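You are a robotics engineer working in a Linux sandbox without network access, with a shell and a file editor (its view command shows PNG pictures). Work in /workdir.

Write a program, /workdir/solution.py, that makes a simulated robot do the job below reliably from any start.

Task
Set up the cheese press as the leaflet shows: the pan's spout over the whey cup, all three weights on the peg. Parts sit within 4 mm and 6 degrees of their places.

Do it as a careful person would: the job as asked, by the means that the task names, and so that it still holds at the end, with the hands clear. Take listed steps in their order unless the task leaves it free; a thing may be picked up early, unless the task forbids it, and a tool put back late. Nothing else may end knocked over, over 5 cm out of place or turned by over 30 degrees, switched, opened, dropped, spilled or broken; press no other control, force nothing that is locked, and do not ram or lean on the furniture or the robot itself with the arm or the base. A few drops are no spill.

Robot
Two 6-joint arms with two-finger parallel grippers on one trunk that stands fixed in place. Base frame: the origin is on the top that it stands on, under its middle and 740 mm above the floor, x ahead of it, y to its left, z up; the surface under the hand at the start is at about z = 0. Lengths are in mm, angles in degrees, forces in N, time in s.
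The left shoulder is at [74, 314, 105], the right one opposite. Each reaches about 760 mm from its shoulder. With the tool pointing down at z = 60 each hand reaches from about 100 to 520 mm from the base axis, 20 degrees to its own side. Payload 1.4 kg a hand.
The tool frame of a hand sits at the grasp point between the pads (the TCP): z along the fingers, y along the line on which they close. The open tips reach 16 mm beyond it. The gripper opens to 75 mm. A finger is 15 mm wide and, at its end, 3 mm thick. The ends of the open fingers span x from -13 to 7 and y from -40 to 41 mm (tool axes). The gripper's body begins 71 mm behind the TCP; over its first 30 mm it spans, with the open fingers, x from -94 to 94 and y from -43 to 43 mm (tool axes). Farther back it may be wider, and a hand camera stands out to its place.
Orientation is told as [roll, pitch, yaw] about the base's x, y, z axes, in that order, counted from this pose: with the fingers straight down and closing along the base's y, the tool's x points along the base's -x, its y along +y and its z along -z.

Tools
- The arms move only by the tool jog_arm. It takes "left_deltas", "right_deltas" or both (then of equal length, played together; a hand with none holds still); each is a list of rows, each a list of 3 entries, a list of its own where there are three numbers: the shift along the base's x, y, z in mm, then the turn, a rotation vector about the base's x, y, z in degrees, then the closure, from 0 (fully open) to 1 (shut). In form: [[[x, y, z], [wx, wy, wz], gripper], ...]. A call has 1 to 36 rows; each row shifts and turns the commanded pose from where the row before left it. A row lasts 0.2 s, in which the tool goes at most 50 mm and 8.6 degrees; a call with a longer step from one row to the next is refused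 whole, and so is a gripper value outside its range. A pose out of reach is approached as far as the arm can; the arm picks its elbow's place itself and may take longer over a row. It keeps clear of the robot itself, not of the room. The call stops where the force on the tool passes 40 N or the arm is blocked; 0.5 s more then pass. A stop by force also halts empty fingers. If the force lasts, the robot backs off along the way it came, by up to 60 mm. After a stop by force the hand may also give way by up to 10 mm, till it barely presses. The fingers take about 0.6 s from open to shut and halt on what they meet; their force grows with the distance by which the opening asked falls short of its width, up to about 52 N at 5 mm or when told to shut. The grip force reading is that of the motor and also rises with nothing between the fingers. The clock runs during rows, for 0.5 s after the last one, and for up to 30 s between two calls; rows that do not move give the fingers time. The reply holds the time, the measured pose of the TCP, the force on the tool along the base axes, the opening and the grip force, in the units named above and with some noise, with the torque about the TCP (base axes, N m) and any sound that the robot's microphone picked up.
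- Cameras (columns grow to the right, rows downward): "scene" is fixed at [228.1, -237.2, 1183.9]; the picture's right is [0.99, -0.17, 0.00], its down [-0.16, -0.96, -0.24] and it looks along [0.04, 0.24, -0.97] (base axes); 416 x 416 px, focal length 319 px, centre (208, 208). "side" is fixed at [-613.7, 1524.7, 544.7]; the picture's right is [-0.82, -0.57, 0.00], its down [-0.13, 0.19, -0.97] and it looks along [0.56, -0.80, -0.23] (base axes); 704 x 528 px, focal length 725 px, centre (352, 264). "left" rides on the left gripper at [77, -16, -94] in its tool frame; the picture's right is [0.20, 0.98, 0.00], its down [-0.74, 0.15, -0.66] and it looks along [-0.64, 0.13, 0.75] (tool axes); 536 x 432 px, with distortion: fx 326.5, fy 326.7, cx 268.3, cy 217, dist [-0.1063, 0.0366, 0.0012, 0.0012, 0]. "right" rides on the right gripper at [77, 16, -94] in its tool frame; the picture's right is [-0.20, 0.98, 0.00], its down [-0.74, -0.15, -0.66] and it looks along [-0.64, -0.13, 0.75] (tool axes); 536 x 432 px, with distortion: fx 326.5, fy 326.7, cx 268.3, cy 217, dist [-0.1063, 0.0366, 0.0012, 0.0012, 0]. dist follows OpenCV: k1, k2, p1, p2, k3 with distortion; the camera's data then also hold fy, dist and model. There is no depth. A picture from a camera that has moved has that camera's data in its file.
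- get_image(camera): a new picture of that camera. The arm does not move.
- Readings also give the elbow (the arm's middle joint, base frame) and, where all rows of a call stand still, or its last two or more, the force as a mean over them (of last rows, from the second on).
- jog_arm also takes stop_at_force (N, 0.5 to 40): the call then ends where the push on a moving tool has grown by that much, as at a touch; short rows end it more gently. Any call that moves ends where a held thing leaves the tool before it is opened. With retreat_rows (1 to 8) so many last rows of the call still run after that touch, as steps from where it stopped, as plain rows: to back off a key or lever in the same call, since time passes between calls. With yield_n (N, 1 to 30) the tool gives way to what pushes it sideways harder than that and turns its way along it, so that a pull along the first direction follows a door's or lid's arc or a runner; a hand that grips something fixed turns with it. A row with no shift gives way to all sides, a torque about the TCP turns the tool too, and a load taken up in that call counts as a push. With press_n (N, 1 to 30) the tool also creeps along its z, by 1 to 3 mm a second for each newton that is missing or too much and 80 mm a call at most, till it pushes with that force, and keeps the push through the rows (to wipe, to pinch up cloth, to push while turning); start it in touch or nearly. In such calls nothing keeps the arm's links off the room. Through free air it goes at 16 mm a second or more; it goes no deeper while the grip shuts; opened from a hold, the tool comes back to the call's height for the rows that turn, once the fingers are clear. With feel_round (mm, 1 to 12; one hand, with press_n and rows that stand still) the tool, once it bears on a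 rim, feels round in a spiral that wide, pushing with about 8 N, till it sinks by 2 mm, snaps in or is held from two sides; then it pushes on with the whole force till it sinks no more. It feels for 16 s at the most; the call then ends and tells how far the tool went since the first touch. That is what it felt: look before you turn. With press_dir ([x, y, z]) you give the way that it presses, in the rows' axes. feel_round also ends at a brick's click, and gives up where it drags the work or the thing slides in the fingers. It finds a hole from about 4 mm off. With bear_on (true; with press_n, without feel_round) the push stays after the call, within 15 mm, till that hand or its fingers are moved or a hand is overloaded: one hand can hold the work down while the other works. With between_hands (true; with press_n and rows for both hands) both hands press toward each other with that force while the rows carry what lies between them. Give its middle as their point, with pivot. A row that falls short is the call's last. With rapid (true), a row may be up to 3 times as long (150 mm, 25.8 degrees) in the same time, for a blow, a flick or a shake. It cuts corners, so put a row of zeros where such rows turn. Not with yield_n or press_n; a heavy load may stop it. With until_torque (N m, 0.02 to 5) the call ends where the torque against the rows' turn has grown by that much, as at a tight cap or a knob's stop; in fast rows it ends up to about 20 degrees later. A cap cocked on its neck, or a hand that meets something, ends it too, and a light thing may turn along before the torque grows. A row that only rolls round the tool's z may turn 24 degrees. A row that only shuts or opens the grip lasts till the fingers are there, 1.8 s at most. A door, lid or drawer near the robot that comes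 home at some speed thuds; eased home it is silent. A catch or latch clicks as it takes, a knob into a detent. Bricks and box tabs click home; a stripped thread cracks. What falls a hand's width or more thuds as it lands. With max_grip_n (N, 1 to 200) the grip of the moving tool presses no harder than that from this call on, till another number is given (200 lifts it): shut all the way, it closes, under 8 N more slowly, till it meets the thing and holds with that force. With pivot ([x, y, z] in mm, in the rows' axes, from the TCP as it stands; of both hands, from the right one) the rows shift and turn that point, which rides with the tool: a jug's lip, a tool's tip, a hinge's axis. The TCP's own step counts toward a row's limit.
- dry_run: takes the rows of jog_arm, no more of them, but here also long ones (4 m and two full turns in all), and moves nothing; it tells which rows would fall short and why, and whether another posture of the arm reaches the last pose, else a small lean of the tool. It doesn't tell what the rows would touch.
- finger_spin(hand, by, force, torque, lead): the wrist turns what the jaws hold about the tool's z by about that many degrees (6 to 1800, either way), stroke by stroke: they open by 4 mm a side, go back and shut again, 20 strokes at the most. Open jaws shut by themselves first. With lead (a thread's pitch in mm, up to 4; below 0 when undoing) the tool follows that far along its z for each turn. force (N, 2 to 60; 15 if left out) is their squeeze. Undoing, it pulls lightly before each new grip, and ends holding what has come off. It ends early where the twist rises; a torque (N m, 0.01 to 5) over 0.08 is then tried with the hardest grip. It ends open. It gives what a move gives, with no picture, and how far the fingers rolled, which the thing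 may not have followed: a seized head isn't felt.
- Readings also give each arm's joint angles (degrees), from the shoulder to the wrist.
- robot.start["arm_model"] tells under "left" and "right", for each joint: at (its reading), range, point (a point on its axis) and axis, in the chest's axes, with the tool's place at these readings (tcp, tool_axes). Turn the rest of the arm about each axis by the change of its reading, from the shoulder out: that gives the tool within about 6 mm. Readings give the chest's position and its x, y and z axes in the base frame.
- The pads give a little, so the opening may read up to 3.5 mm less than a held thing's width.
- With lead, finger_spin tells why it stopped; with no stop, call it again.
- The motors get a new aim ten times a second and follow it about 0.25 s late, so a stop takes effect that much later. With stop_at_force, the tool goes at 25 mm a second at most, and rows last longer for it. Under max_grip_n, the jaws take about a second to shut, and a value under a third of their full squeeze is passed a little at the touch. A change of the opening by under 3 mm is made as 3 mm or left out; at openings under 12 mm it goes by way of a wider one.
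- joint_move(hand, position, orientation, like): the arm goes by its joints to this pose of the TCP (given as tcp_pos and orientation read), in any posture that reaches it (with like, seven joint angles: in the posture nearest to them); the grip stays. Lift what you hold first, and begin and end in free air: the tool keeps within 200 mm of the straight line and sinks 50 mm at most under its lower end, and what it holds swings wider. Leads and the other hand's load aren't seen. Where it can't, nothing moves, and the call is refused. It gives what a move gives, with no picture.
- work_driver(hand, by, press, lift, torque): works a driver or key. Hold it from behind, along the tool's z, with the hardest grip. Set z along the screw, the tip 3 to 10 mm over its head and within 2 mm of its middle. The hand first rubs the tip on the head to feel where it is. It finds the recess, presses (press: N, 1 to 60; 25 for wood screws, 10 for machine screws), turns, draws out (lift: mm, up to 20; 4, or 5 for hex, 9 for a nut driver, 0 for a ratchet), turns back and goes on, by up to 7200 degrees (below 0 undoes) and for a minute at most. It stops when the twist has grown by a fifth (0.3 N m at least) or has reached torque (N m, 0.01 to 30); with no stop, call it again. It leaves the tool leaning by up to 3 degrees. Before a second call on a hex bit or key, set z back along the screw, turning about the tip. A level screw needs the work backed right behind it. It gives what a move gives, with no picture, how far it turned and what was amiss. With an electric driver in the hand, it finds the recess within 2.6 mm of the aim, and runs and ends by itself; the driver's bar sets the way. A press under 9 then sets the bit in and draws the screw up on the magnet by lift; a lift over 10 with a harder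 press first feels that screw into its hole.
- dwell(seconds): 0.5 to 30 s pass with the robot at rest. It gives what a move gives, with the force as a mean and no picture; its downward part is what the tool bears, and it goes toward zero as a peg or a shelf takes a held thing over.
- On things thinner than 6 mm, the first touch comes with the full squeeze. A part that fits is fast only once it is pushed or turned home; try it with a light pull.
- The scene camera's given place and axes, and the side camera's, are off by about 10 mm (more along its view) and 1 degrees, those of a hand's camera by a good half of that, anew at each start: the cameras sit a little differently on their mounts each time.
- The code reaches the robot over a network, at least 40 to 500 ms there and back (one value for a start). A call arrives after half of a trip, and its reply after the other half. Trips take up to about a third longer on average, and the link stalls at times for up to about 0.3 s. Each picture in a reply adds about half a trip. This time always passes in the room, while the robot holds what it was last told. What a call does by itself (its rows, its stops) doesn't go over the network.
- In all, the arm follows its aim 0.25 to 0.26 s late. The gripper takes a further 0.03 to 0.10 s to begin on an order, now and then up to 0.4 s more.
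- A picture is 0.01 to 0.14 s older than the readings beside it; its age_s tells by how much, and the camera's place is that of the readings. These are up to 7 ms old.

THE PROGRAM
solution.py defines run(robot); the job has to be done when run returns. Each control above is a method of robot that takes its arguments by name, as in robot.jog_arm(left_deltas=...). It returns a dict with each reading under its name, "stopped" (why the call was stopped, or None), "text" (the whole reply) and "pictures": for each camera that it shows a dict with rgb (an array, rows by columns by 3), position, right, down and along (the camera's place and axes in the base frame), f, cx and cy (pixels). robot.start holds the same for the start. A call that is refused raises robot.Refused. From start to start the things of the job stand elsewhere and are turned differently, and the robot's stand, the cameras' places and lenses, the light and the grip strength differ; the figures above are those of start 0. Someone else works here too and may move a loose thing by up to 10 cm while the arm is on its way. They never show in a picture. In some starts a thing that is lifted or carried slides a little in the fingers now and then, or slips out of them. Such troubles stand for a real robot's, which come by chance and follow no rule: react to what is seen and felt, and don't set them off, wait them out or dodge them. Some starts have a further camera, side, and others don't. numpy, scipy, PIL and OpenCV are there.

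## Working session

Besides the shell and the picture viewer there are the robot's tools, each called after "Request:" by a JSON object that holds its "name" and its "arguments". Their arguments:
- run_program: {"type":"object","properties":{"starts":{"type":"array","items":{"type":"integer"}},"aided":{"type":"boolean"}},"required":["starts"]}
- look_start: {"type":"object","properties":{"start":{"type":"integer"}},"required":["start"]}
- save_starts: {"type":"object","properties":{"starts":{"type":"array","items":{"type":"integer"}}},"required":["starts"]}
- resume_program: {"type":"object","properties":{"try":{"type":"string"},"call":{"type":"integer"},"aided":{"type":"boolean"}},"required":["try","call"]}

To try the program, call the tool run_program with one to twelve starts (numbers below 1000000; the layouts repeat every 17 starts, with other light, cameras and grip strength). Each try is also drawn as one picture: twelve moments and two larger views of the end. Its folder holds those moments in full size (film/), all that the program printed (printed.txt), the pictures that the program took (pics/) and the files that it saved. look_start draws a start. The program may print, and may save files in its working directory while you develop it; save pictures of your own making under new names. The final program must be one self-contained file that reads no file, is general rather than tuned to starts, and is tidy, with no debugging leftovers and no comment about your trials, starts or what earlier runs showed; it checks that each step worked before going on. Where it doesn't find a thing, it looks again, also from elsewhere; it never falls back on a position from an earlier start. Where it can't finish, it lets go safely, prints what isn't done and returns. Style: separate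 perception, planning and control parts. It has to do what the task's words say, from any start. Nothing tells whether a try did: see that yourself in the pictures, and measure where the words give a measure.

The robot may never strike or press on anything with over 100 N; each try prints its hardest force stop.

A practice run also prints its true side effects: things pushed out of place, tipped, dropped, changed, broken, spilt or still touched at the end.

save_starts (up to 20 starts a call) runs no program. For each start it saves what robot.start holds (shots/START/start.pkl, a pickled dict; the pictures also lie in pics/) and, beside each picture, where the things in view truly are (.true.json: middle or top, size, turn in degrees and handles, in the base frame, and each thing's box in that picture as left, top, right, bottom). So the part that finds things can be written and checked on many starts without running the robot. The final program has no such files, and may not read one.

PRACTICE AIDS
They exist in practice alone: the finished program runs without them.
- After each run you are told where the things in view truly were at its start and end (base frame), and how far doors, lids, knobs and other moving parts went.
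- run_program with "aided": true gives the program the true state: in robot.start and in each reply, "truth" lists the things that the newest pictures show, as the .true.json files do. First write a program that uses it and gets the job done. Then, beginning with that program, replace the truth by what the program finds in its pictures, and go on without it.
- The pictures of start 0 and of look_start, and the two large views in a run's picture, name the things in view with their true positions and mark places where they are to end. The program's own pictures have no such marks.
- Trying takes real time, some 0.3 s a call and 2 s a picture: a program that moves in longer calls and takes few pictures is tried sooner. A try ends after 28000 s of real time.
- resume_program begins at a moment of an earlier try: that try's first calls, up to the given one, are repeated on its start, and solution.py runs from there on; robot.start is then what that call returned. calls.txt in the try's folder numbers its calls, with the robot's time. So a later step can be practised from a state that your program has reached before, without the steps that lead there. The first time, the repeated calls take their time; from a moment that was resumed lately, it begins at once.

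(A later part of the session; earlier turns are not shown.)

```bash
cd /workdir && cat src/6_*.py
```

```text
# ======================================================================================
# Perception: finding parts and keeping track of them
# ======================================================================================

FIT_NOISE = variance([.25] * 3, [.15] * 3)
GOOD_FIT = .4
TABLE_AREA = ((110, 530), (-620, 700))
# Ramps, from 0 at the first value to 1 at the second, of brightness, warmth and greenness.
COLOURS = {'wood': [(0, 70, 105), (1, .25, .42)],
           'blue': [(1, -.05, -.25)],
           'steel': [(0, 35, 60), (1, .6, .45), (1, -.25, -.1)],
           'pale': [(0, 80, 120), (1, .5, .38), (1, -.25, -.1)],
           'curd': [(0, 70, 110), (1, .55, .42), (2, .025, .06)],
           'iron': [(0, 170, 110), (1, .5, .3), (1, -.35, -.2)],
           'dark': [(0, 160, 110)]}


def colour_score(picture, poses, spots):
    """How well the colours suit a part at each pose (told from the camera); unseen spots are undecided."""
    score = 1
    for colour, points in spots.items():
        points = carry(poses, points)
        pixels = picture.project(points)
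        x, y = np.moveaxis(np.clip(np.rint(pixels), 0, picture.size - 1).astype(int), -1, 0)
        red, green, blue = np.moveaxis(picture.image[y, x], -1, 0)
        bright = np.maximum(np.maximum(red, green), blue)
        values = bright, (red - blue) / (bright + 10), (green - (red + blue) / 2) / (bright + 10)
        suits = np.prod([np.clip((values[i] - zero) / (one - zero), 0, 1) for i, zero, one in COLOURS[colour]], axis=0)
        seen = picture.holds(pixels, 0) * picture.free[y, x] * (points[..., 2] > 20)
        score = score * (seen * suits + (1 - seen) * .45).mean(-1)
    return score ** (1 / len(spots))


def scan(picture, camera, kind, places):
    """The places at which an upright part is likely, as poses, best first."""
    if not len(places):
        return []
    view = inverse(camera)
    colour = colour_score(picture, view @ frame(places), kind.spots)
    pixel = np.median(norm(places - camera[:3, 3], axis=1)) / picture.focal[0]
    slack = min(SLACKS, key=lambda s: abs(s * pixel - 5))

    def edge_score(at, points, directions):
        some = np.unique(np.linspace(0, len(points) - 1, 110).astype(int))
        seen = carry(view, at[:, None] + points[some])
        normals = picture.normals(seen[len(seen) // 2], directions[some] @ view[:3, :3].T)[1]
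        return picture.edge_score(picture.project(seen), normals, slack)

    def outline(shape, eye):
        points, directions = shape.outline(eye, max(3 * pixel, 4))
        keep = ~hidden(eye, points, [(np.eye(4), shape.solids, -.3)])
        return points[keep], directions[keep]

    core = Shape(kind.shape.solids[:4], *([edge for edge in edges if edge.x == edge.y == 0]
                                          for edges in (kind.shape.rims, kind.shape.walls)))
    score, yaw = np.zeros(len(places)), np.zeros(len(places))
    cells = np.unique(places[:, :2] // (30 * pixel + 10), axis=0, return_inverse=True)[1].ravel()
    for cell in range(cells.max() + 1):
        at = places[cells == cell]
        score[cells == cell] = edge_score(at, *outline(core, camera[:3, 3] - at.mean(0)))
    if kind is RACK:
        tree, merit, yaws = KDTree(places), np.r_[score + .2 * colour, 0], np.arange(0, 360, 1.5)
        rows = carry(turn('z', yaws), np.outer(SOCKETS, (1, 0, 0)))
        keep = np.argsort(-merit[:-1])[:1200]
        places, colour = places[keep], colour[keep]
        scores = merit[tree.query(places[:, None] + rows[:, None], distance_upper_bound=3)[1]].sum(2)
        score, yaw = scores.max(0), yaws[scores.argmax(0)]
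    elif kind.period:
        keep = np.argsort(-score - colour)[:400]
        places, colour, yaws = places[keep], colour[keep], np.arange(0, kind.period, 4)
        points, directions = outline(kind.shape, np.array([0, 0, 2000.]))
        scores = np.array([edge_score(places, carry(t, points), carry(t, directions)) for t in turn('z', yaws)])
        score, yaw = scores.max(0), yaws[scores.argmax(0)]
    found = []
    for i in np.argsort(-score - .4 * colour)[:600]:
        if all(norm(places[i] - pose[:3, 3]) > 16 for pose in found):
            found.append(frame(places[i]) @ turn('z', yaw[i]))
    return found


class Thing(Body):
    """A part in the room."""

    def __init__(self, belief, kind):
        super().__init__(belief, None, np.eye(4), np.zeros((6, 6)))
        self.kind, self.shape, self.located = kind, kind.shape, False
        self.home, self.last_place, self.refuted, self.spoilt = None, None, [], []
        self.facing_known = True

    def put(self, parent, pose, doubt):
        super().put(parent, pose, doubt)
        self.facing_known = self.kind is not PAN

    @property
    def held(self):
        return isinstance(self.parent, Limb)

    def slide(self, amount):
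        """The doubt that a slide and a swivel between the pads bring."""
        about_pads = adjoint(inverse(self.local))
        return amount ** 2 * about_pads @ variance(1, .4, 1, .8, 1.6, .8) @ about_pads.T

    def stray(self):
        """How far the thing may have strayed unseen and yet be near."""
        if self.held:
            return self.slide(5)
        return variance(2.5, 2.5, 2, 2, 2, 3) if self.parent else resting_doubt(self.kind, 10, 8)


def resting_doubt(kind, across, yaw):
    """A part lies on the table or on a board, or aslant on a board's edge."""
    if kind is BASE:
        return variance(across, across, .1, .03, .03, yaw)
    if kind is RACK:
        return variance(across, across, .5, .3, .3, yaw)
    slant = min(6., 250 / kind.shape.reach)
    return variance(across, across, 3, slant, slant, yaw if kind.period else .1)


def around(place, reach):
    return [(middle - reach, middle + reach) for middle in place]


class World:
    """All that is known of the robot and the parts."""

    def __init__(self, start):
        self.belief, self.random = Belief(), np.random.default_rng(0)
        told = {name: Picture(start['pictures'][name]).told_pose for name in ('scene', 'left', 'right')}
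        self.limbs = {hand: Limb(self.belief, side, read_tool(start, hand), told[hand])
                      for hand, side in (('left', 1), ('right', -1))}
        self.cameras = {hand: limb.camera for hand, limb in self.limbs.items()}
        self.cameras['scene'] = Body(self.belief, None, told['scene'], variance(7, 7, 13, .7, .7, .7))
        self.table = Body(self.belief, None, np.eye(4), np.zeros((6, 6)))
        self.things, self.bare_places = [], np.zeros((0, 3))

    def add(self, kind):
        self.things.append(Thing(self.belief, kind))
        return self.things[-1]

    def located(self):
        return [thing for thing in self.things if thing.located]

    def other(self, limb):
        return next(other for other in self.limbs.values() if other is not limb)

    def held_by(self, limb):
        return next((thing for thing in self.located() if thing.parent is limb), None)

    def take(self, limb, thing, grasp):
        """The thing now rides in the hand, about as the grasp had it."""
        if not thing.parent:
            thing.home = frame(thing.pose()[:3, 3]) @ turn('z', bearing(thing.pose()[:3, 0]))
        thing.put(limb, limb.pose() @ inverse(grasp), np.zeros((6, 6)))
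        self.let_slide(thing, 1.5)
        limb.load = ((5, tuple(TCP + carry(thing.local, thing.shape.middle[None] * (0, 0, .6))[0]), thing.kind.mass),)

    def let_slide(self, thing, amount):
        thing.loosen(thing.slide(amount))

    def touch(self, thing, others):
        """The held thing has met the others: it may have slid in the fingers, and pushed them aside."""
        self.let_slide(thing, 1)
        for other in others:
            other.loosen(variance(1.2, 1.2, .1, .1, .1, .3))

    def disturb(self, thing):
        """The fingers may have pushed the thing."""
        thing.put(thing.parent, thing.pose(), thing.stray())

    def lose(self, thing):
        """The thing has left the hand, or isn't where it was thought to stand."""
        thing.last_place = thing.pose()[:2, 3]
        if thing.held:
            thing.parent.load = ()
        elif not thing.parent:
            thing.refuted.append(thing.last_place)
        thing.put(None, thing.pose(), np.zeros((6, 6)))
        thing.located = False

    def leave(self, thing, parent):
        """The thing now stands where the hand left it."""
        thing.parent.load = ()
        thing.put(parent, thing.pose(), variance(1.5, 1.5, 2, 1.5, 1.5, 1.5))
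        if parent:
            parent.loosen(variance(.5, .5, .02, .01, .01, .2))

    def develop(self, name, data):
        """A picture from the named camera, with the hand's own gripper blanked."""
        picture = Picture(data)
        picture.camera, picture.limb = self.cameras[name], self.limbs.get(name)
        if picture.limb:
            picture.limb.read(picture.told_pose @ inverse(picture.limb.told_mount))
            picture.mask(gripper_solids(picture.limb.width), picture.camera.local)
        return picture

    def blockers(self, viewer, thing=None):
        """All that can hide the thing from a camera, but for the viewer's own arm."""
        blockers = [(other.pose(), other.shape.solids, 0) for other in self.located() if other is not thing]
        return blockers + [blocker for limb in self.limbs.values() if limb is not viewer for blocker in limb.blockers()]

    def tracker(self, picture, thing, shape=None):
        blockers = self.blockers(picture.limb, thing) + (picture.limb.blockers()[:1] if picture.limb else [])
        view = inverse(picture.camera.pose())
        return Tracker(picture, shape or thing.shape, [(view @ pose, solids, grow) for pose, solids, grow in blockers])

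    def doubt_between(self, thing, other):
        """The covariance of a thing's place from another's, in the base frame's axes."""
        axes = thing.pose()[:3, :3]
        return axes @ self.belief.expect(thing, other, FIT_NOISE)[1][:3, :3] @ axes.T

    def share_seen(self, limb, tool, points):
        """The share of the points that the hand's camera would see from a tool pose."""
        camera = tool @ limb.camera.local
        seen = carry(inverse(camera), points)
        framed = (np.abs(seen[:, :2]) < seen[:, 2:] * (.75, .6)).all(1)
        blockers = self.blockers(limb) + [(tool, gripper_solids(OPENING), 3)]
        return np.mean(framed & ~hidden(camera[:3, 3], points, blockers))

    def calibrate(self, picture):
        """Finds the hand camera's true place from the open fingers, if that is still to do."""
        limb, free = picture.limb, picture.free
        if limb.calibrated:
            return
        picture.free, picture.maps = np.ones_like(free), {}
        expected, doubt = self.belief.expect(limb, picture.camera, FIT_NOISE)
        fit = Tracker(picture, finger_outline(limb.width)).fit(expected, doubt, self.random)
        limb.calibrated = fit.quality > .65
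        if limb.calibrated:
            self.belief.absorb(limb, picture.camera, fit, FIT_NOISE)
        picture.mask(gripper_solids(limb.width), picture.camera.local)

    def try_fit(self, picture, thing, stray=0):
        expected, doubt = self.belief.expect(thing, picture.camera, FIT_NOISE + stray)
        return self.tracker(picture, thing).fit(expected, doubt, self.random)

    def measure(self, picture, thing, wanted):
        """Fits a thing near where it is believed to be, and learns from it if the fit is good."""
        least = 25 if wanted else 50
        if len(self.tracker(picture, thing).visible(inverse(picture.camera.pose()) @ thing.pose())[0]) < least:
            return False
        if wanted:
            thing.loosen(thing.stray() * (.006 if thing.held else .003))
        fit = self.try_fit(picture, thing)
        if wanted and fit.quality < .7 and fit.points >= 45:
            wide = self.try_fit(picture, thing, thing.stray())
            if wide.quality > max(fit.quality + .12, GOOD_FIT + .05) and wide.points > .7 * fit.points:
                thing.loosen(thing.stray())
                fit = wide
        good = fit.quality > GOOD_FIT and fit.points >= least
        if good:
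            self.belief.absorb(thing, picture.camera, fit, FIT_NOISE)
            if wanted and thing.kind is PAN:
                self.find_spout(picture, thing)
        return good

    def find_spout(self, picture, pan):
        """Learns which way the pan faces if its spout shows, where it is expected or anywhere round it."""
        tracker, expected = self.tracker(picture, pan, SPOUT), inverse(picture.camera.pose()) @ pan.pose()

        def score(pose):
            points, directions = tracker.visible(pose)
            if len(points) < 25:
                return 0
            edges = picture.normals(carry(pose, points), directions @ pose[:3, :3].T)
            return picture.edge_score(*edges, 2) * np.sqrt(min(len(points), 80))

        for yaws in ([0], np.arange(0, 360, 2.5)):
            pose = max(expected @ turn('z', yaws), key=score)
            fit = tracker.refine(pose, pose, variance(.5, .5, .5, .3, .3, 2))
            if fit.quality > .53 and fit.points >= 25:
                yaw = bearing((inverse(expected) @ fit.pose)[:3, 0])
                if abs(yaw) > 1.5:
                    pan.put(pan.parent, pan.pose() @ turn('z', yaw), variance(3, 3, 2, 2, 2, 1))
                    self.measure(picture, pan, False)
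                pan.facing_known = True
                return

    def observe(self, picture, wanted):
        """Measures the wanted things and any others near by, surest first. Returns those that were seen."""
        view, order = inverse(picture.camera.pose()), []
        for thing in self.located():
            middle = carry(view @ thing.pose(), thing.shape.middle[None])[0]
            near = middle[2] > 30 and norm(middle) < 480 and (np.abs(middle[:2]) < middle[2] + thing.shape.reach).all()
            if thing in wanted or near and thing.kind is not RACK:
                order.append((thing.kind is not BASE, -np.prod(thing.shape.half[:2]) / norm(middle) ** 2, thing))
        order.sort(key=lambda entry: entry[:2])
        return [thing for *_, thing in order if self.measure(picture, thing, thing in wanted)]

    def review(self, picture, things):
        """Looks round for those of the things that are plainly gone from their places."""
        for thing in (thing for thing in self.things if thing in things and not thing.held):
            fit = self.try_fit(picture, thing)
            if fit.points >= 25 and fit.quality * colour_score(picture, fit.pose, thing.kind.spots) < .15:
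                pose = thing.pose()
                if not self.find(picture, thing, around(pose[:2, 3], 130)):
                    thing.put(None, pose, resting_doubt(thing.kind, 4, 4))
                    thing.located = True

    def note_bare_table(self, picture):
        """Notes where the table between the arms is bare."""
        places = mesh(range(130, 470, 15), range(-200, 260, 15), [0])
        poses = inverse(picture.camera.pose()) @ frame(places)
        self.bare_places = places[colour_score(picture, poses, {'pale': ring(10, 0, 6)}) > .9]

    def vacant(self, picture, thing, poses):
        """The poses at which the thing would show where no other thing is known to show."""
        eye, points = picture.camera.pose()[:3, 3], carry(poses, next(iter(thing.kind.spots.values()))[::2])
        rays = points.reshape(-1, 3) - eye
        beyond = eye + rays * (1 + 30 / norm(rays, axis=1, keepdims=True))
        others = [(other.pose(), other.shape.solids, 1) for other in self.located() if other is not thing]
        return hidden(eye, beyond, others).reshape(points.shape[:-1]).mean(-1) < .55

    def find(self, picture, thing, area):
        """Searches an area for a thing, wherever it was thought to be. Returns whether it is there."""
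        camera, kind, best = picture.camera.pose(), thing.kind, (0,)
        places = mesh(*(np.arange(low, high, 4) for low, high in area), [kind.rest])
        places = places[colour_score(picture, inverse(camera) @ frame(places), kind.spots) > .6]
        for place in thing.refuted[-2:] * (picture.limb is None):
            places = places[norm(places[:, :2] - place, axis=1) > 12]
        for pose in scan(picture, camera, kind, places[self.vacant(picture, thing, frame(places))])[:6]:
            thing.put(None, pose, resting_doubt(kind, 5, 3))
            fit = self.try_fit(picture, thing)
            colour = colour_score(picture, fit.pose, kind.spots)
            merit = fit.quality * colour * (fit.points >= 20)
            if merit > best[0] and self.vacant(picture, thing, camera @ fit.pose):
                best = merit, pose, fit
        thing.located = best[0] > (.3 if kind is RACK else .36)
        if thing.located:
            _, pose, fit = best
            thing.put(None, pose, resting_doubt(kind, 60, 20))
            expected, doubt = self.belief.expect(thing, picture.camera, FIT_NOISE)
            fit = self.tracker(picture, thing).refine(fit.pose, expected, doubt)
            self.belief.absorb(thing, picture.camera, fit, FIT_NOISE)
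        return thing.located


def read_tool(reply, hand):
    axes = Rotation.from_euler('xyz', reply[hand + '_orientation'], degrees=True).as_matrix()
    return frame(reply[hand + '_tcp_pos'], axes) @ FINGERS_DOWN
```

```bash
cd /workdir && cat src/7_*.py
```

```text
# ======================================================================================
# Planning: grasps, viewpoints and routes, all in the arms' true joint angles
# ======================================================================================

BOARD = 8
FAR = 60
APPROACH = 65
RETREAT = 45
HOVER = 11
ARMS_APART = 40
PARKED = 125
LEAFLET = Shape([Hull([(x, y, z) for x, z in ((508, 0), (760, 0), (640, 270), (760, 270)) for y in (-300, 300)])])
BASIN = Shape([Box((497, 760), (-660, -180), (0, 90))])
POLE = Shape([Tube(50, 0, 900)])
COLUMNS = [Shape([Tube(50, 0, 150, x=60, y=y), Box((20, 100), (y - 105, y + 105), (0, 20))]) for y in (300, -300)]


class Trouble(Exception):
    """A step can't go on as it was planned."""


class OutOfReach(Trouble):
    """A move was not begun, as the arm would not get there."""


def carry_balls(poses, balls):
    centres = carry(poses, balls[:, :3])
    return np.concatenate([centres, np.broadcast_to(balls[:, 3:], centres.shape[:-1] + (1,))], -1)


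def shape_gap(shape, pose, balls):
    """The least distance of each set of balls from a shape, up to FAR."""
    local = carry(inverse(pose), balls[..., :3])
    beyond = np.maximum(np.abs(local - shape.middle) - shape.half, 0)
    near = (beyond ** 2).sum(-1) < (FAR + balls[..., 3]) ** 2
    gaps = np.full(near.shape, float(FAR))
    gaps[near] = shape.distance(local[near]) - balls[..., 3][near]
    return gaps.min(-1)


def arm_balls(limb, joints, width):
    """The balls of the gripper (fingers first) and those of the links, at each of the joint angles."""
    links = limb.kinematics.links(joints)
    gripper = carry_balls(links[-1], np.r_[finger_balls(width), palm_balls(limb.camera.local)])
    return gripper, np.concatenate([carry_balls(links[i], balls) for i, balls in LINK_BALLS], -2), links


class Space:
    """The room as one arm finds it: with its load, with or without the other arm."""

    def __init__(self, world, limb, width=None, ignore=(), loaded=True, other_at=None):
        self.limb, self.solve = limb, limb.kinematics.solve
        self.width = limb.width if width is None else width
        self.held = world.held_by(limb) if loaded else None
        self.obstacles = [(shape, np.eye(4)) for shape in (LEAFLET, BASIN, POLE)]
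        self.obstacles += [(thing.shape, thing.pose()) for thing in world.located()
                           if thing not in ignore and thing.parent is not limb]
        self.floor = max([2 * thing.shape.half[2] + BOARD for thing in world.things if not thing.located], default=0)
        self.others = None
        if other_at is not None:
            other = world.other(limb)
            gripper, links, _ = arm_balls(other, np.reshape(other_at, (-1, 6)), other.width)
            self.others = np.concatenate([gripper[:, ::3], links], 1).reshape(-1, 4)

    def leeway(self, joints):
        """How far the joints are from their stops."""
        readings = joints - self.limb.errors[0]
        return np.nan_to_num(np.minimum(readings - JOINT_LOW, JOINT_HIGH - readings).min(-1), nan=-99)

    def gaps(self, joints):
        """The least distance to each obstacle, at each of the joint angles."""
        hand, arm, links = arm_balls(self.limb, joints, self.width)
        lows = hand[..., 2] - hand[..., 3] - BOARD * (np.arange(hand.shape[1]) >= FINGER_BALLS)
        if self.held:
            load = carry_balls(links[-1] @ self.held.local, self.held.shape.balls())
            hand, lows = np.concatenate([hand, load], 1), np.c_[lows, load[..., 2] - load[..., 3]]
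        whole = np.concatenate([hand, arm], 1)
        upper_arm = LINK_SOLIDS[0][1].distance(carry(inverse(links[1]), hand[..., :3])) - hand[..., 3]
        gaps = [lows.min(1) - self.floor, upper_arm.min(1) - 8] + [shape_gap(column, np.eye(4), hand) - 8 for column in COLUMNS]
        gaps += [shape_gap(shape, pose, whole) for shape, pose in self.obstacles]
        if self.others is not None:
            distance, index = KDTree(self.others[:, :3]).query(whole[..., :3], distance_upper_bound=190)
            gaps.append((distance - np.r_[self.others[:, 3], 0][index] - whole[..., 3] - ARMS_APART).min(1))
        return np.minimum(np.array(gaps).T, FAR)

    def rate(self, stations, least=1.5, comfort=20):
        """How good each column of tool poses is for the arm; minus infinity where it won't do."""
        joints = self.solve(stations)
        leeway, value = self.leeway(joints).min(0), np.full(stations.shape[1], -np.inf)
        able = leeway > 3
        if able.any():
            joints = joints[:, able]
            gaps = np.min([self.gaps(station) for station in joints], axis=0)
            crowding = (np.maximum(1 - gaps / comfort, 0) ** 2).sum(1)
            twisting = ((joints[0, :, 4] - 90) / 70) ** 2 + (joints[0, :, 5] / 170) ** 2
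            stretching = np.maximum(1 - (joints[..., 2].min(0) - JOINT_LOW[2]) / 25, 0)
            worth = np.minimum(leeway[able], 10) / 10 - crowding - twisting - stretching
            value[able] = np.where(gaps.min(1) > least, worth, -np.inf)
        return value


def hand_pose(place, heading, lean):
    """The tool facing a heading, its fingers leaning forward from straight down."""
    return frame(place) @ turn('z', heading) @ turn('y', -np.asarray(lean)) @ FINGERS_DOWN


def beside_shoulder(limb, swing, grasp=None):
    """A pose of rest, facing away from the shoulder, with any load upright. The swing counts outward."""
    heading, back = swing * limb.kinematics.side, np.interp(swing, (60, PARKED), (0, 1))
    spoke = frame(limb.kinematics.shoulder * (1, 1, 0)) @ turn('z', heading)
    if grasp is None:
        return spoke @ hand_pose((210 + 80 * back, 0, 215 - 15 * back), 0, 25 - 10 * back)
    upright = turn('z', 90 - bearing(grasp[:3, 1])) @ grasp
    return spoke @ frame((300, 0, 110 + grasp[2, 3]), upright[:3, :3])


def grasps_of(kind, limb):
    """Tool poses in the part's frame, by manner of grip and by heading, and their worth."""
    grip = kind.grip
    height, lean, aside = mesh(grip.heights, grip.leans, grip.aside).T
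    grasps = turn('z', grip.headings) @ hand_pose(np.c_[0 * aside, aside, height], 0, lean)[:, None]
    way_in = grasps @ shift(z=-np.array([0, 15, 30]))[:, None, None]
    finger_gap, palm_gap = (shape_gap(kind.shape, np.eye(4), carry_balls(way_in, balls)).min(0)
                            for balls in (finger_balls(grip.opening), palm_balls(limb.camera.local)))
    worth = -(.004 * lean + .002 * (height - grip.heights[0]))[:, None] - np.maximum(1 - palm_gap / 14, 0)
    worth[(finger_gap <= 0) | (palm_gap <= 6)] = -np.inf
    usable = np.isfinite(worth).any(1)
    return grasps[usable], worth[usable]


def rate_picks(world, limb, thing, pose, grasps, lift):
    tools = pose @ grasps.reshape(-1, 4, 4)
    stations = np.array([tools, tools @ shift(z=-APPROACH / 2), tools @ shift(z=-APPROACH), shift(z=lift) @ tools])
    space = Space(world, limb, thing.kind.grip.opening, [thing], loaded=False)
    values = space.rate(stations)
    for tool in thing.spoilt:
        values -= 1.5 * np.exp(-(norm((tools - tool) * (60, 60, 60, 1), axis=(1, 2)) / 40) ** 2)
    return values.reshape(grasps.shape[:-2])


def standoff(goal, entry):
    """The height over its goal to which a thing is carried before it is lined up."""
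    return max(entry + HOVER + 4, 68 - goal[2, 3])


def rate_places(world, limb, thing, goal, grasps, entry, least=1.5):
    flat = grasps.reshape(-1, 4, 4)
    stations = [goal @ shift(z=height) @ flat for height in (0, entry / 2, standoff(goal, entry))]
    stations = np.array(stations + [goal @ flat @ shift(z=-RETREAT)])
    space = Space(world, limb, release_width(thing.kind), [thing], loaded=False)
    return space.rate(stations, least).reshape(grasps.shape[:-2])


def release_width(kind):
    return min(kind.grip.width + 16, OPENING)


def pair_up(kind, picks, places):
    """The worth of each grasp at the pick, given the best way in which it can be put down."""
    if kind.period == 0:
        places = places.max(1, keepdims=True)
    elif kind.period == 180:
        places = np.maximum(places, np.roll(places, places.shape[1] // 2, 1))
    return picks + places


Move = namedtuple('Move', 'value limb grasp goal entry')


def plan_move(world, thing, lift, goal, entry, favour=None):
    """The best arm and grasp to take a thing to its goal, or to a stopover from which it gets there."""
    kind, pose, ways = thing.kind, thing.pose(), {}
    for limb in world.limbs.values():
        grasps, worth = grasps_of(kind, limb)
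        picks = rate_picks(world, limb, thing, pose, grasps, lift) + worth
        if limb is favour:
            picks -= norm((pose @ grasps @ shift(z=-APPROACH) - limb.pose())[..., :3, :] * (60, 60, 60, 1), axis=(2, 3)) / 150 - .5
        ways[limb] = grasps, worth, picks, rate_places(world, limb, thing, goal, grasps, entry)

    def best_leg(places_by_limb, onward, goal, entry):
        moves = []
        for limb, places in places_by_limb.items():
            values = pair_up(kind, ways[limb][2], places)
            grasp = ways[limb][0][np.unravel_index(values.argmax(), values.shape)]
            moves.append(Move(min(values.max(), onward), limb, grasp, goal, entry))
        return max(moves, key=lambda move: move.value)

    best = best_leg({limb: way[3] for limb, way in ways.items()}, np.inf, goal, entry)
    if best.value > -1:
        return best
    takers = [limb for limb, way in ways.items() if np.isfinite(way[2]).any()]
    finishers = [limb for limb, way in ways.items() if np.isfinite(way[3]).any()]
    for stop in stopovers(world, thing) if takers and finishers else ():
        onward = max(pair_up(kind, rate_picks(world, limb, thing, stop, ways[limb][0], lift) + ways[limb][1],
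                             ways[limb][3]).max() for limb in finishers)
        if onward - 1.2 > best.value:
            move = best_leg({limb: rate_places(world, limb, thing, stop, ways[limb][0], BOARD) for limb in takers},
                            onward, stop, BOARD)
            best = max(best, move._replace(value=move.value - 1.2), key=lambda move: move.value)
    if not np.isfinite(best.value):
        raise Trouble(f'no grasp takes the {kind.name} to its place')
    return best


def stopovers(world, thing):
    """Poses on the bare table at which the thing can be set down to be gripped anew."""
    if thing.kind is POST:
        return []
    yaws = np.arange(0, thing.kind.period or 1, 45)
    poses = (frame(world.bare_places)[:, None] @ turn('z', yaws)).reshape(-1, 4, 4)
    balls = carry_balls(poses, thing.shape.balls())
    obstacles = [(other.shape, other.pose()) for other in world.located() if other is not thing]
    obstacles += [(shape, np.eye(4)) for shape in [LEAFLET, BASIN, POLE] + COLUMNS]
    room = np.min([shape_gap(shape, pose, balls) for shape, pose in obstacles], axis=0)
    off_table = KDTree(world.bare_places[:, :2]).query(balls[..., :2])[0].max(1)
    value, chosen = room - off_table - norm(poses[:, :2, 3] - (280, 0), axis=1) / 10, []
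    for i in np.argsort(-value)[:np.count_nonzero(room > 20)]:
        if room[i] > 20 and all(norm((poses[i] - pose) * (100, 100, 0, 1)) > 60 for pose in chosen):
            chosen.append(poses[i])
    return chosen[:6 + 2 * len(yaws)]


def plan_placing(world, thing, goal, entry):
    """The goal, turned as the part allows, that suits the arm that holds the thing."""
    turns = turn('z', np.arange(0, 360, thing.kind.period or 5))
    values = rate_places(world, thing.parent, thing, goal, turns @ inverse(thing.local), entry, -1.5)
    if not np.isfinite(values.max()):
        raise Trouble(f'the {thing.kind.name} lies badly in the hand')
    return turns[values.argmax()]


def plan_stopover(world, thing):
    """A good place to put the held thing down: on the bare table or where it was taken from."""
    turns = turn('z', np.arange(0, 360, thing.kind.period or 10)) @ inverse(thing.local)
    return max(stopovers(world, thing) + [thing.home], key=lambda stop: world.random.uniform(0, 1.5)
               + rate_places(world, thing.parent, thing, stop, turns, BOARD, -1.5).max())


def plan_rest(world, limb, swings):
    """Joint angles beside the shoulder at which the arm is clear; earlier swings are preferred."""
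    space = Space(world, limb, other_at=world.other(limb).joints())
    poses = np.array([beside_shoulder(limb, swing, space.held and inverse(space.held.local)) for swing in swings])
    values = space.rate(poses[None], 10, 50) - .1 * np.arange(len(poses))
    if not np.isfinite(values.max()):
        raise OutOfReach('no place to rest')
    return space.solve(poses[values.argmax()])


def spread(doubt):
    """The greatest standard deviation sideways."""
    return np.sqrt(np.linalg.eigvalsh(doubt[:2, :2])[-1])


def plan_views(world, limb, points, other_at, least=25, unlike=(), distance=230, doubt=None):
    """Joint angles, best first, from which the hand's camera sees the points.

    Views are preferred that are unlike earlier ones, and that look across the doubt about a place.
    """
    space, target = Space(world, limb, OPENING, other_at=other_at), points.mean(0)
    joints = world.random.uniform((-70, -45, 34, -82, 28, -112), (85, 75, 140, 82, 152, 112), (120000, 6))
    joints = np.r_[[limb.joints()], joints + limb.errors[0]]
    tools = limb.kinematics.tool(joints)
    cameras = tools @ limb.camera.local
    seen, offset = carry(inverse(cameras), target[None])[:, 0], cameras[:, :3, 3] - target
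    aside, far = norm(seen[:, :2] / np.maximum(seen[:, 2:], 1) - (0, -.25), axis=1), norm(offset, axis=1)
    value = -np.abs(far - distance) / 300 - aside - 2 * np.maximum(.45 - offset[:, 2] / far, 0)
    value -= norm(joints - limb.joints(), axis=1) / 400
    for earlier in unlike:
        value += np.minimum(norm(joints - earlier, axis=1), 70) / 70
    if doubt is not None:
        left = (offset[:, :2] ** 2).sum(1) / (offset @ np.linalg.inv(doubt) * offset).sum(1)
        value -= 1.5 * np.sqrt(left) / spread(doubt)
    framing = np.flatnonzero((aside < .5) & (tools[:, 2, 3] > 70) & (tools[:, 2, 2] < -.2))
    views = []
    for batch in np.array_split(framing[np.argsort(-value[framing])], len(framing) // 200 + 1):
        rating = space.rate(tools[None, batch], least, least + 15)
        for i, rated in list(zip(batch[rating > -np.inf], rating[rating > -np.inf]))[:25]:
            share = world.share_seen(limb, tools[i], points)
            views += [(value[i] + .3 * rated + 2.5 * share, i)] * int(share > .15)
        if len(views) >= 15:
            break
    return [joints[i] for _, i in sorted(views, reverse=True)]


def plan_route(space, start, goal, random, wanted=28):
    """Joint angles through which straight joint moves lead from start to goal, keeping their distance."""
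    tool, ends = space.limb.kinematics.tool, np.array([start, goal])
    end_places, end_gaps = tool(ends)[:, :3, 3], space.gaps(ends)
    end_gaps = np.minimum(end_gaps, np.maximum(end_gaps.min(1, keepdims=True), 4))
    slant = max(10, tilt(tool(ends) @ space.held.local).max() + 3) if space.held else 0

    def passable(joints):
        tools = tool(joints)
        ramps = end_gaps - 1.5 + .3 * norm(tools[:, None, :3, 3] - end_places, axis=2, keepdims=True)
        level = tilt(tools @ space.held.local) < slant if space.held else True
        return (space.gaps(joints) > np.minimum(ramps.min(1), gap)).all(1) & level

    def advance(a, b):
        """Gives b if the way there is clear, and else a point well short of the obstacle."""
        steps = np.linspace(a, b, int(norm(b - a) / 2) + 2)
        for first in range(1, len(steps), 16):
            free = passable(steps[first:first + 16])
            if not free.all():
                return steps[int(.7 * (first + free.argmin() - 1))]
        return b

    for gap in wanted * np.array([1, .6, .3]):
        if advance(start, goal) is goal:
            return ends
        vias = via_points(space, ends, random)
        route = grow_trees(ends, vias[passable(vias)], advance)
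        if route:
            return straighten(route, advance)
    raise OutOfReach('no route')


def effort(step):
    return norm(step * (1, 1, 1, .5, .4, .4), axis=-1)


def via_points(space, ends, random, count=400):
    """Joint angles above and around the direct way, with the load upright; mostly the nearer ones first."""
    kinematics = space.limb.kinematics
    share = np.clip(random.uniform(-.3, 1.3, (count, 1)), 0, 1)
    tools = kinematics.tool(ends[0] + share * (ends[1] - ends[0]))
    radial, size = bearing(tools[:, :3, 3] - kinematics.shoulder), random.uniform(.1, 1, count)
    moves = turn('z', radial) @ shift(*(size * random.uniform((-300, -130, -20), (70, 130, 300), (count, 3)).T))
    if space.held:
        grip = space.held.local
        axes = turn('z', bearing((tools @ grip)[:, :3, 1]) - 90 + size * random.normal(0, 25, count)) @ inverse(grip)
    else:
        axes = turn('z', radial) @ turn('y', -size * random.uniform(-15, 45, count)) @ turn('z', -radial) @ tools
    joints = space.solve(frame(tools[:, :3, 3] + moves[:, :3, 3], axes[:, :3, :3]))
    joints = np.r_[ends[1:], joints[space.leeway(joints) > 3]]
    detour = effort(joints - ends[:, None]).sum(0)
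    return joints[np.argsort(detour + random.exponential(80, len(joints)))]


def grow_trees(ends, vias, advance):
    """Grows branches from both ends toward the via points and toward each other, until two meet."""
    trees = [[[end]] for end in ends]
    for count, target in enumerate(vias[:130]):
        grown = {}
        for side in (count % 2, 1 - count % 2):
            branch = min(trees[side], key=lambda branch: effort(branch[-1] - target))
            target = advance(branch[-1], target)
            grown[side] = branch + [target]
            trees[side].append(grown[side])
        if grown[0][-1] is grown[1][-1]:
            return grown[0] + grown[1][-2::-1]
    return None


def straighten(route, advance):
    """Leaves out the corners that a route can do without."""
    kept = [route[0]]
    while len(route) > 1:
        skip = next(i for i in range(len(route) - 1, 0, -1) if i == 1 or advance(route[0], route[i]) is route[i])
        route = route[skip:]
        kept.append(route[0])
    return np.array(kept)
```

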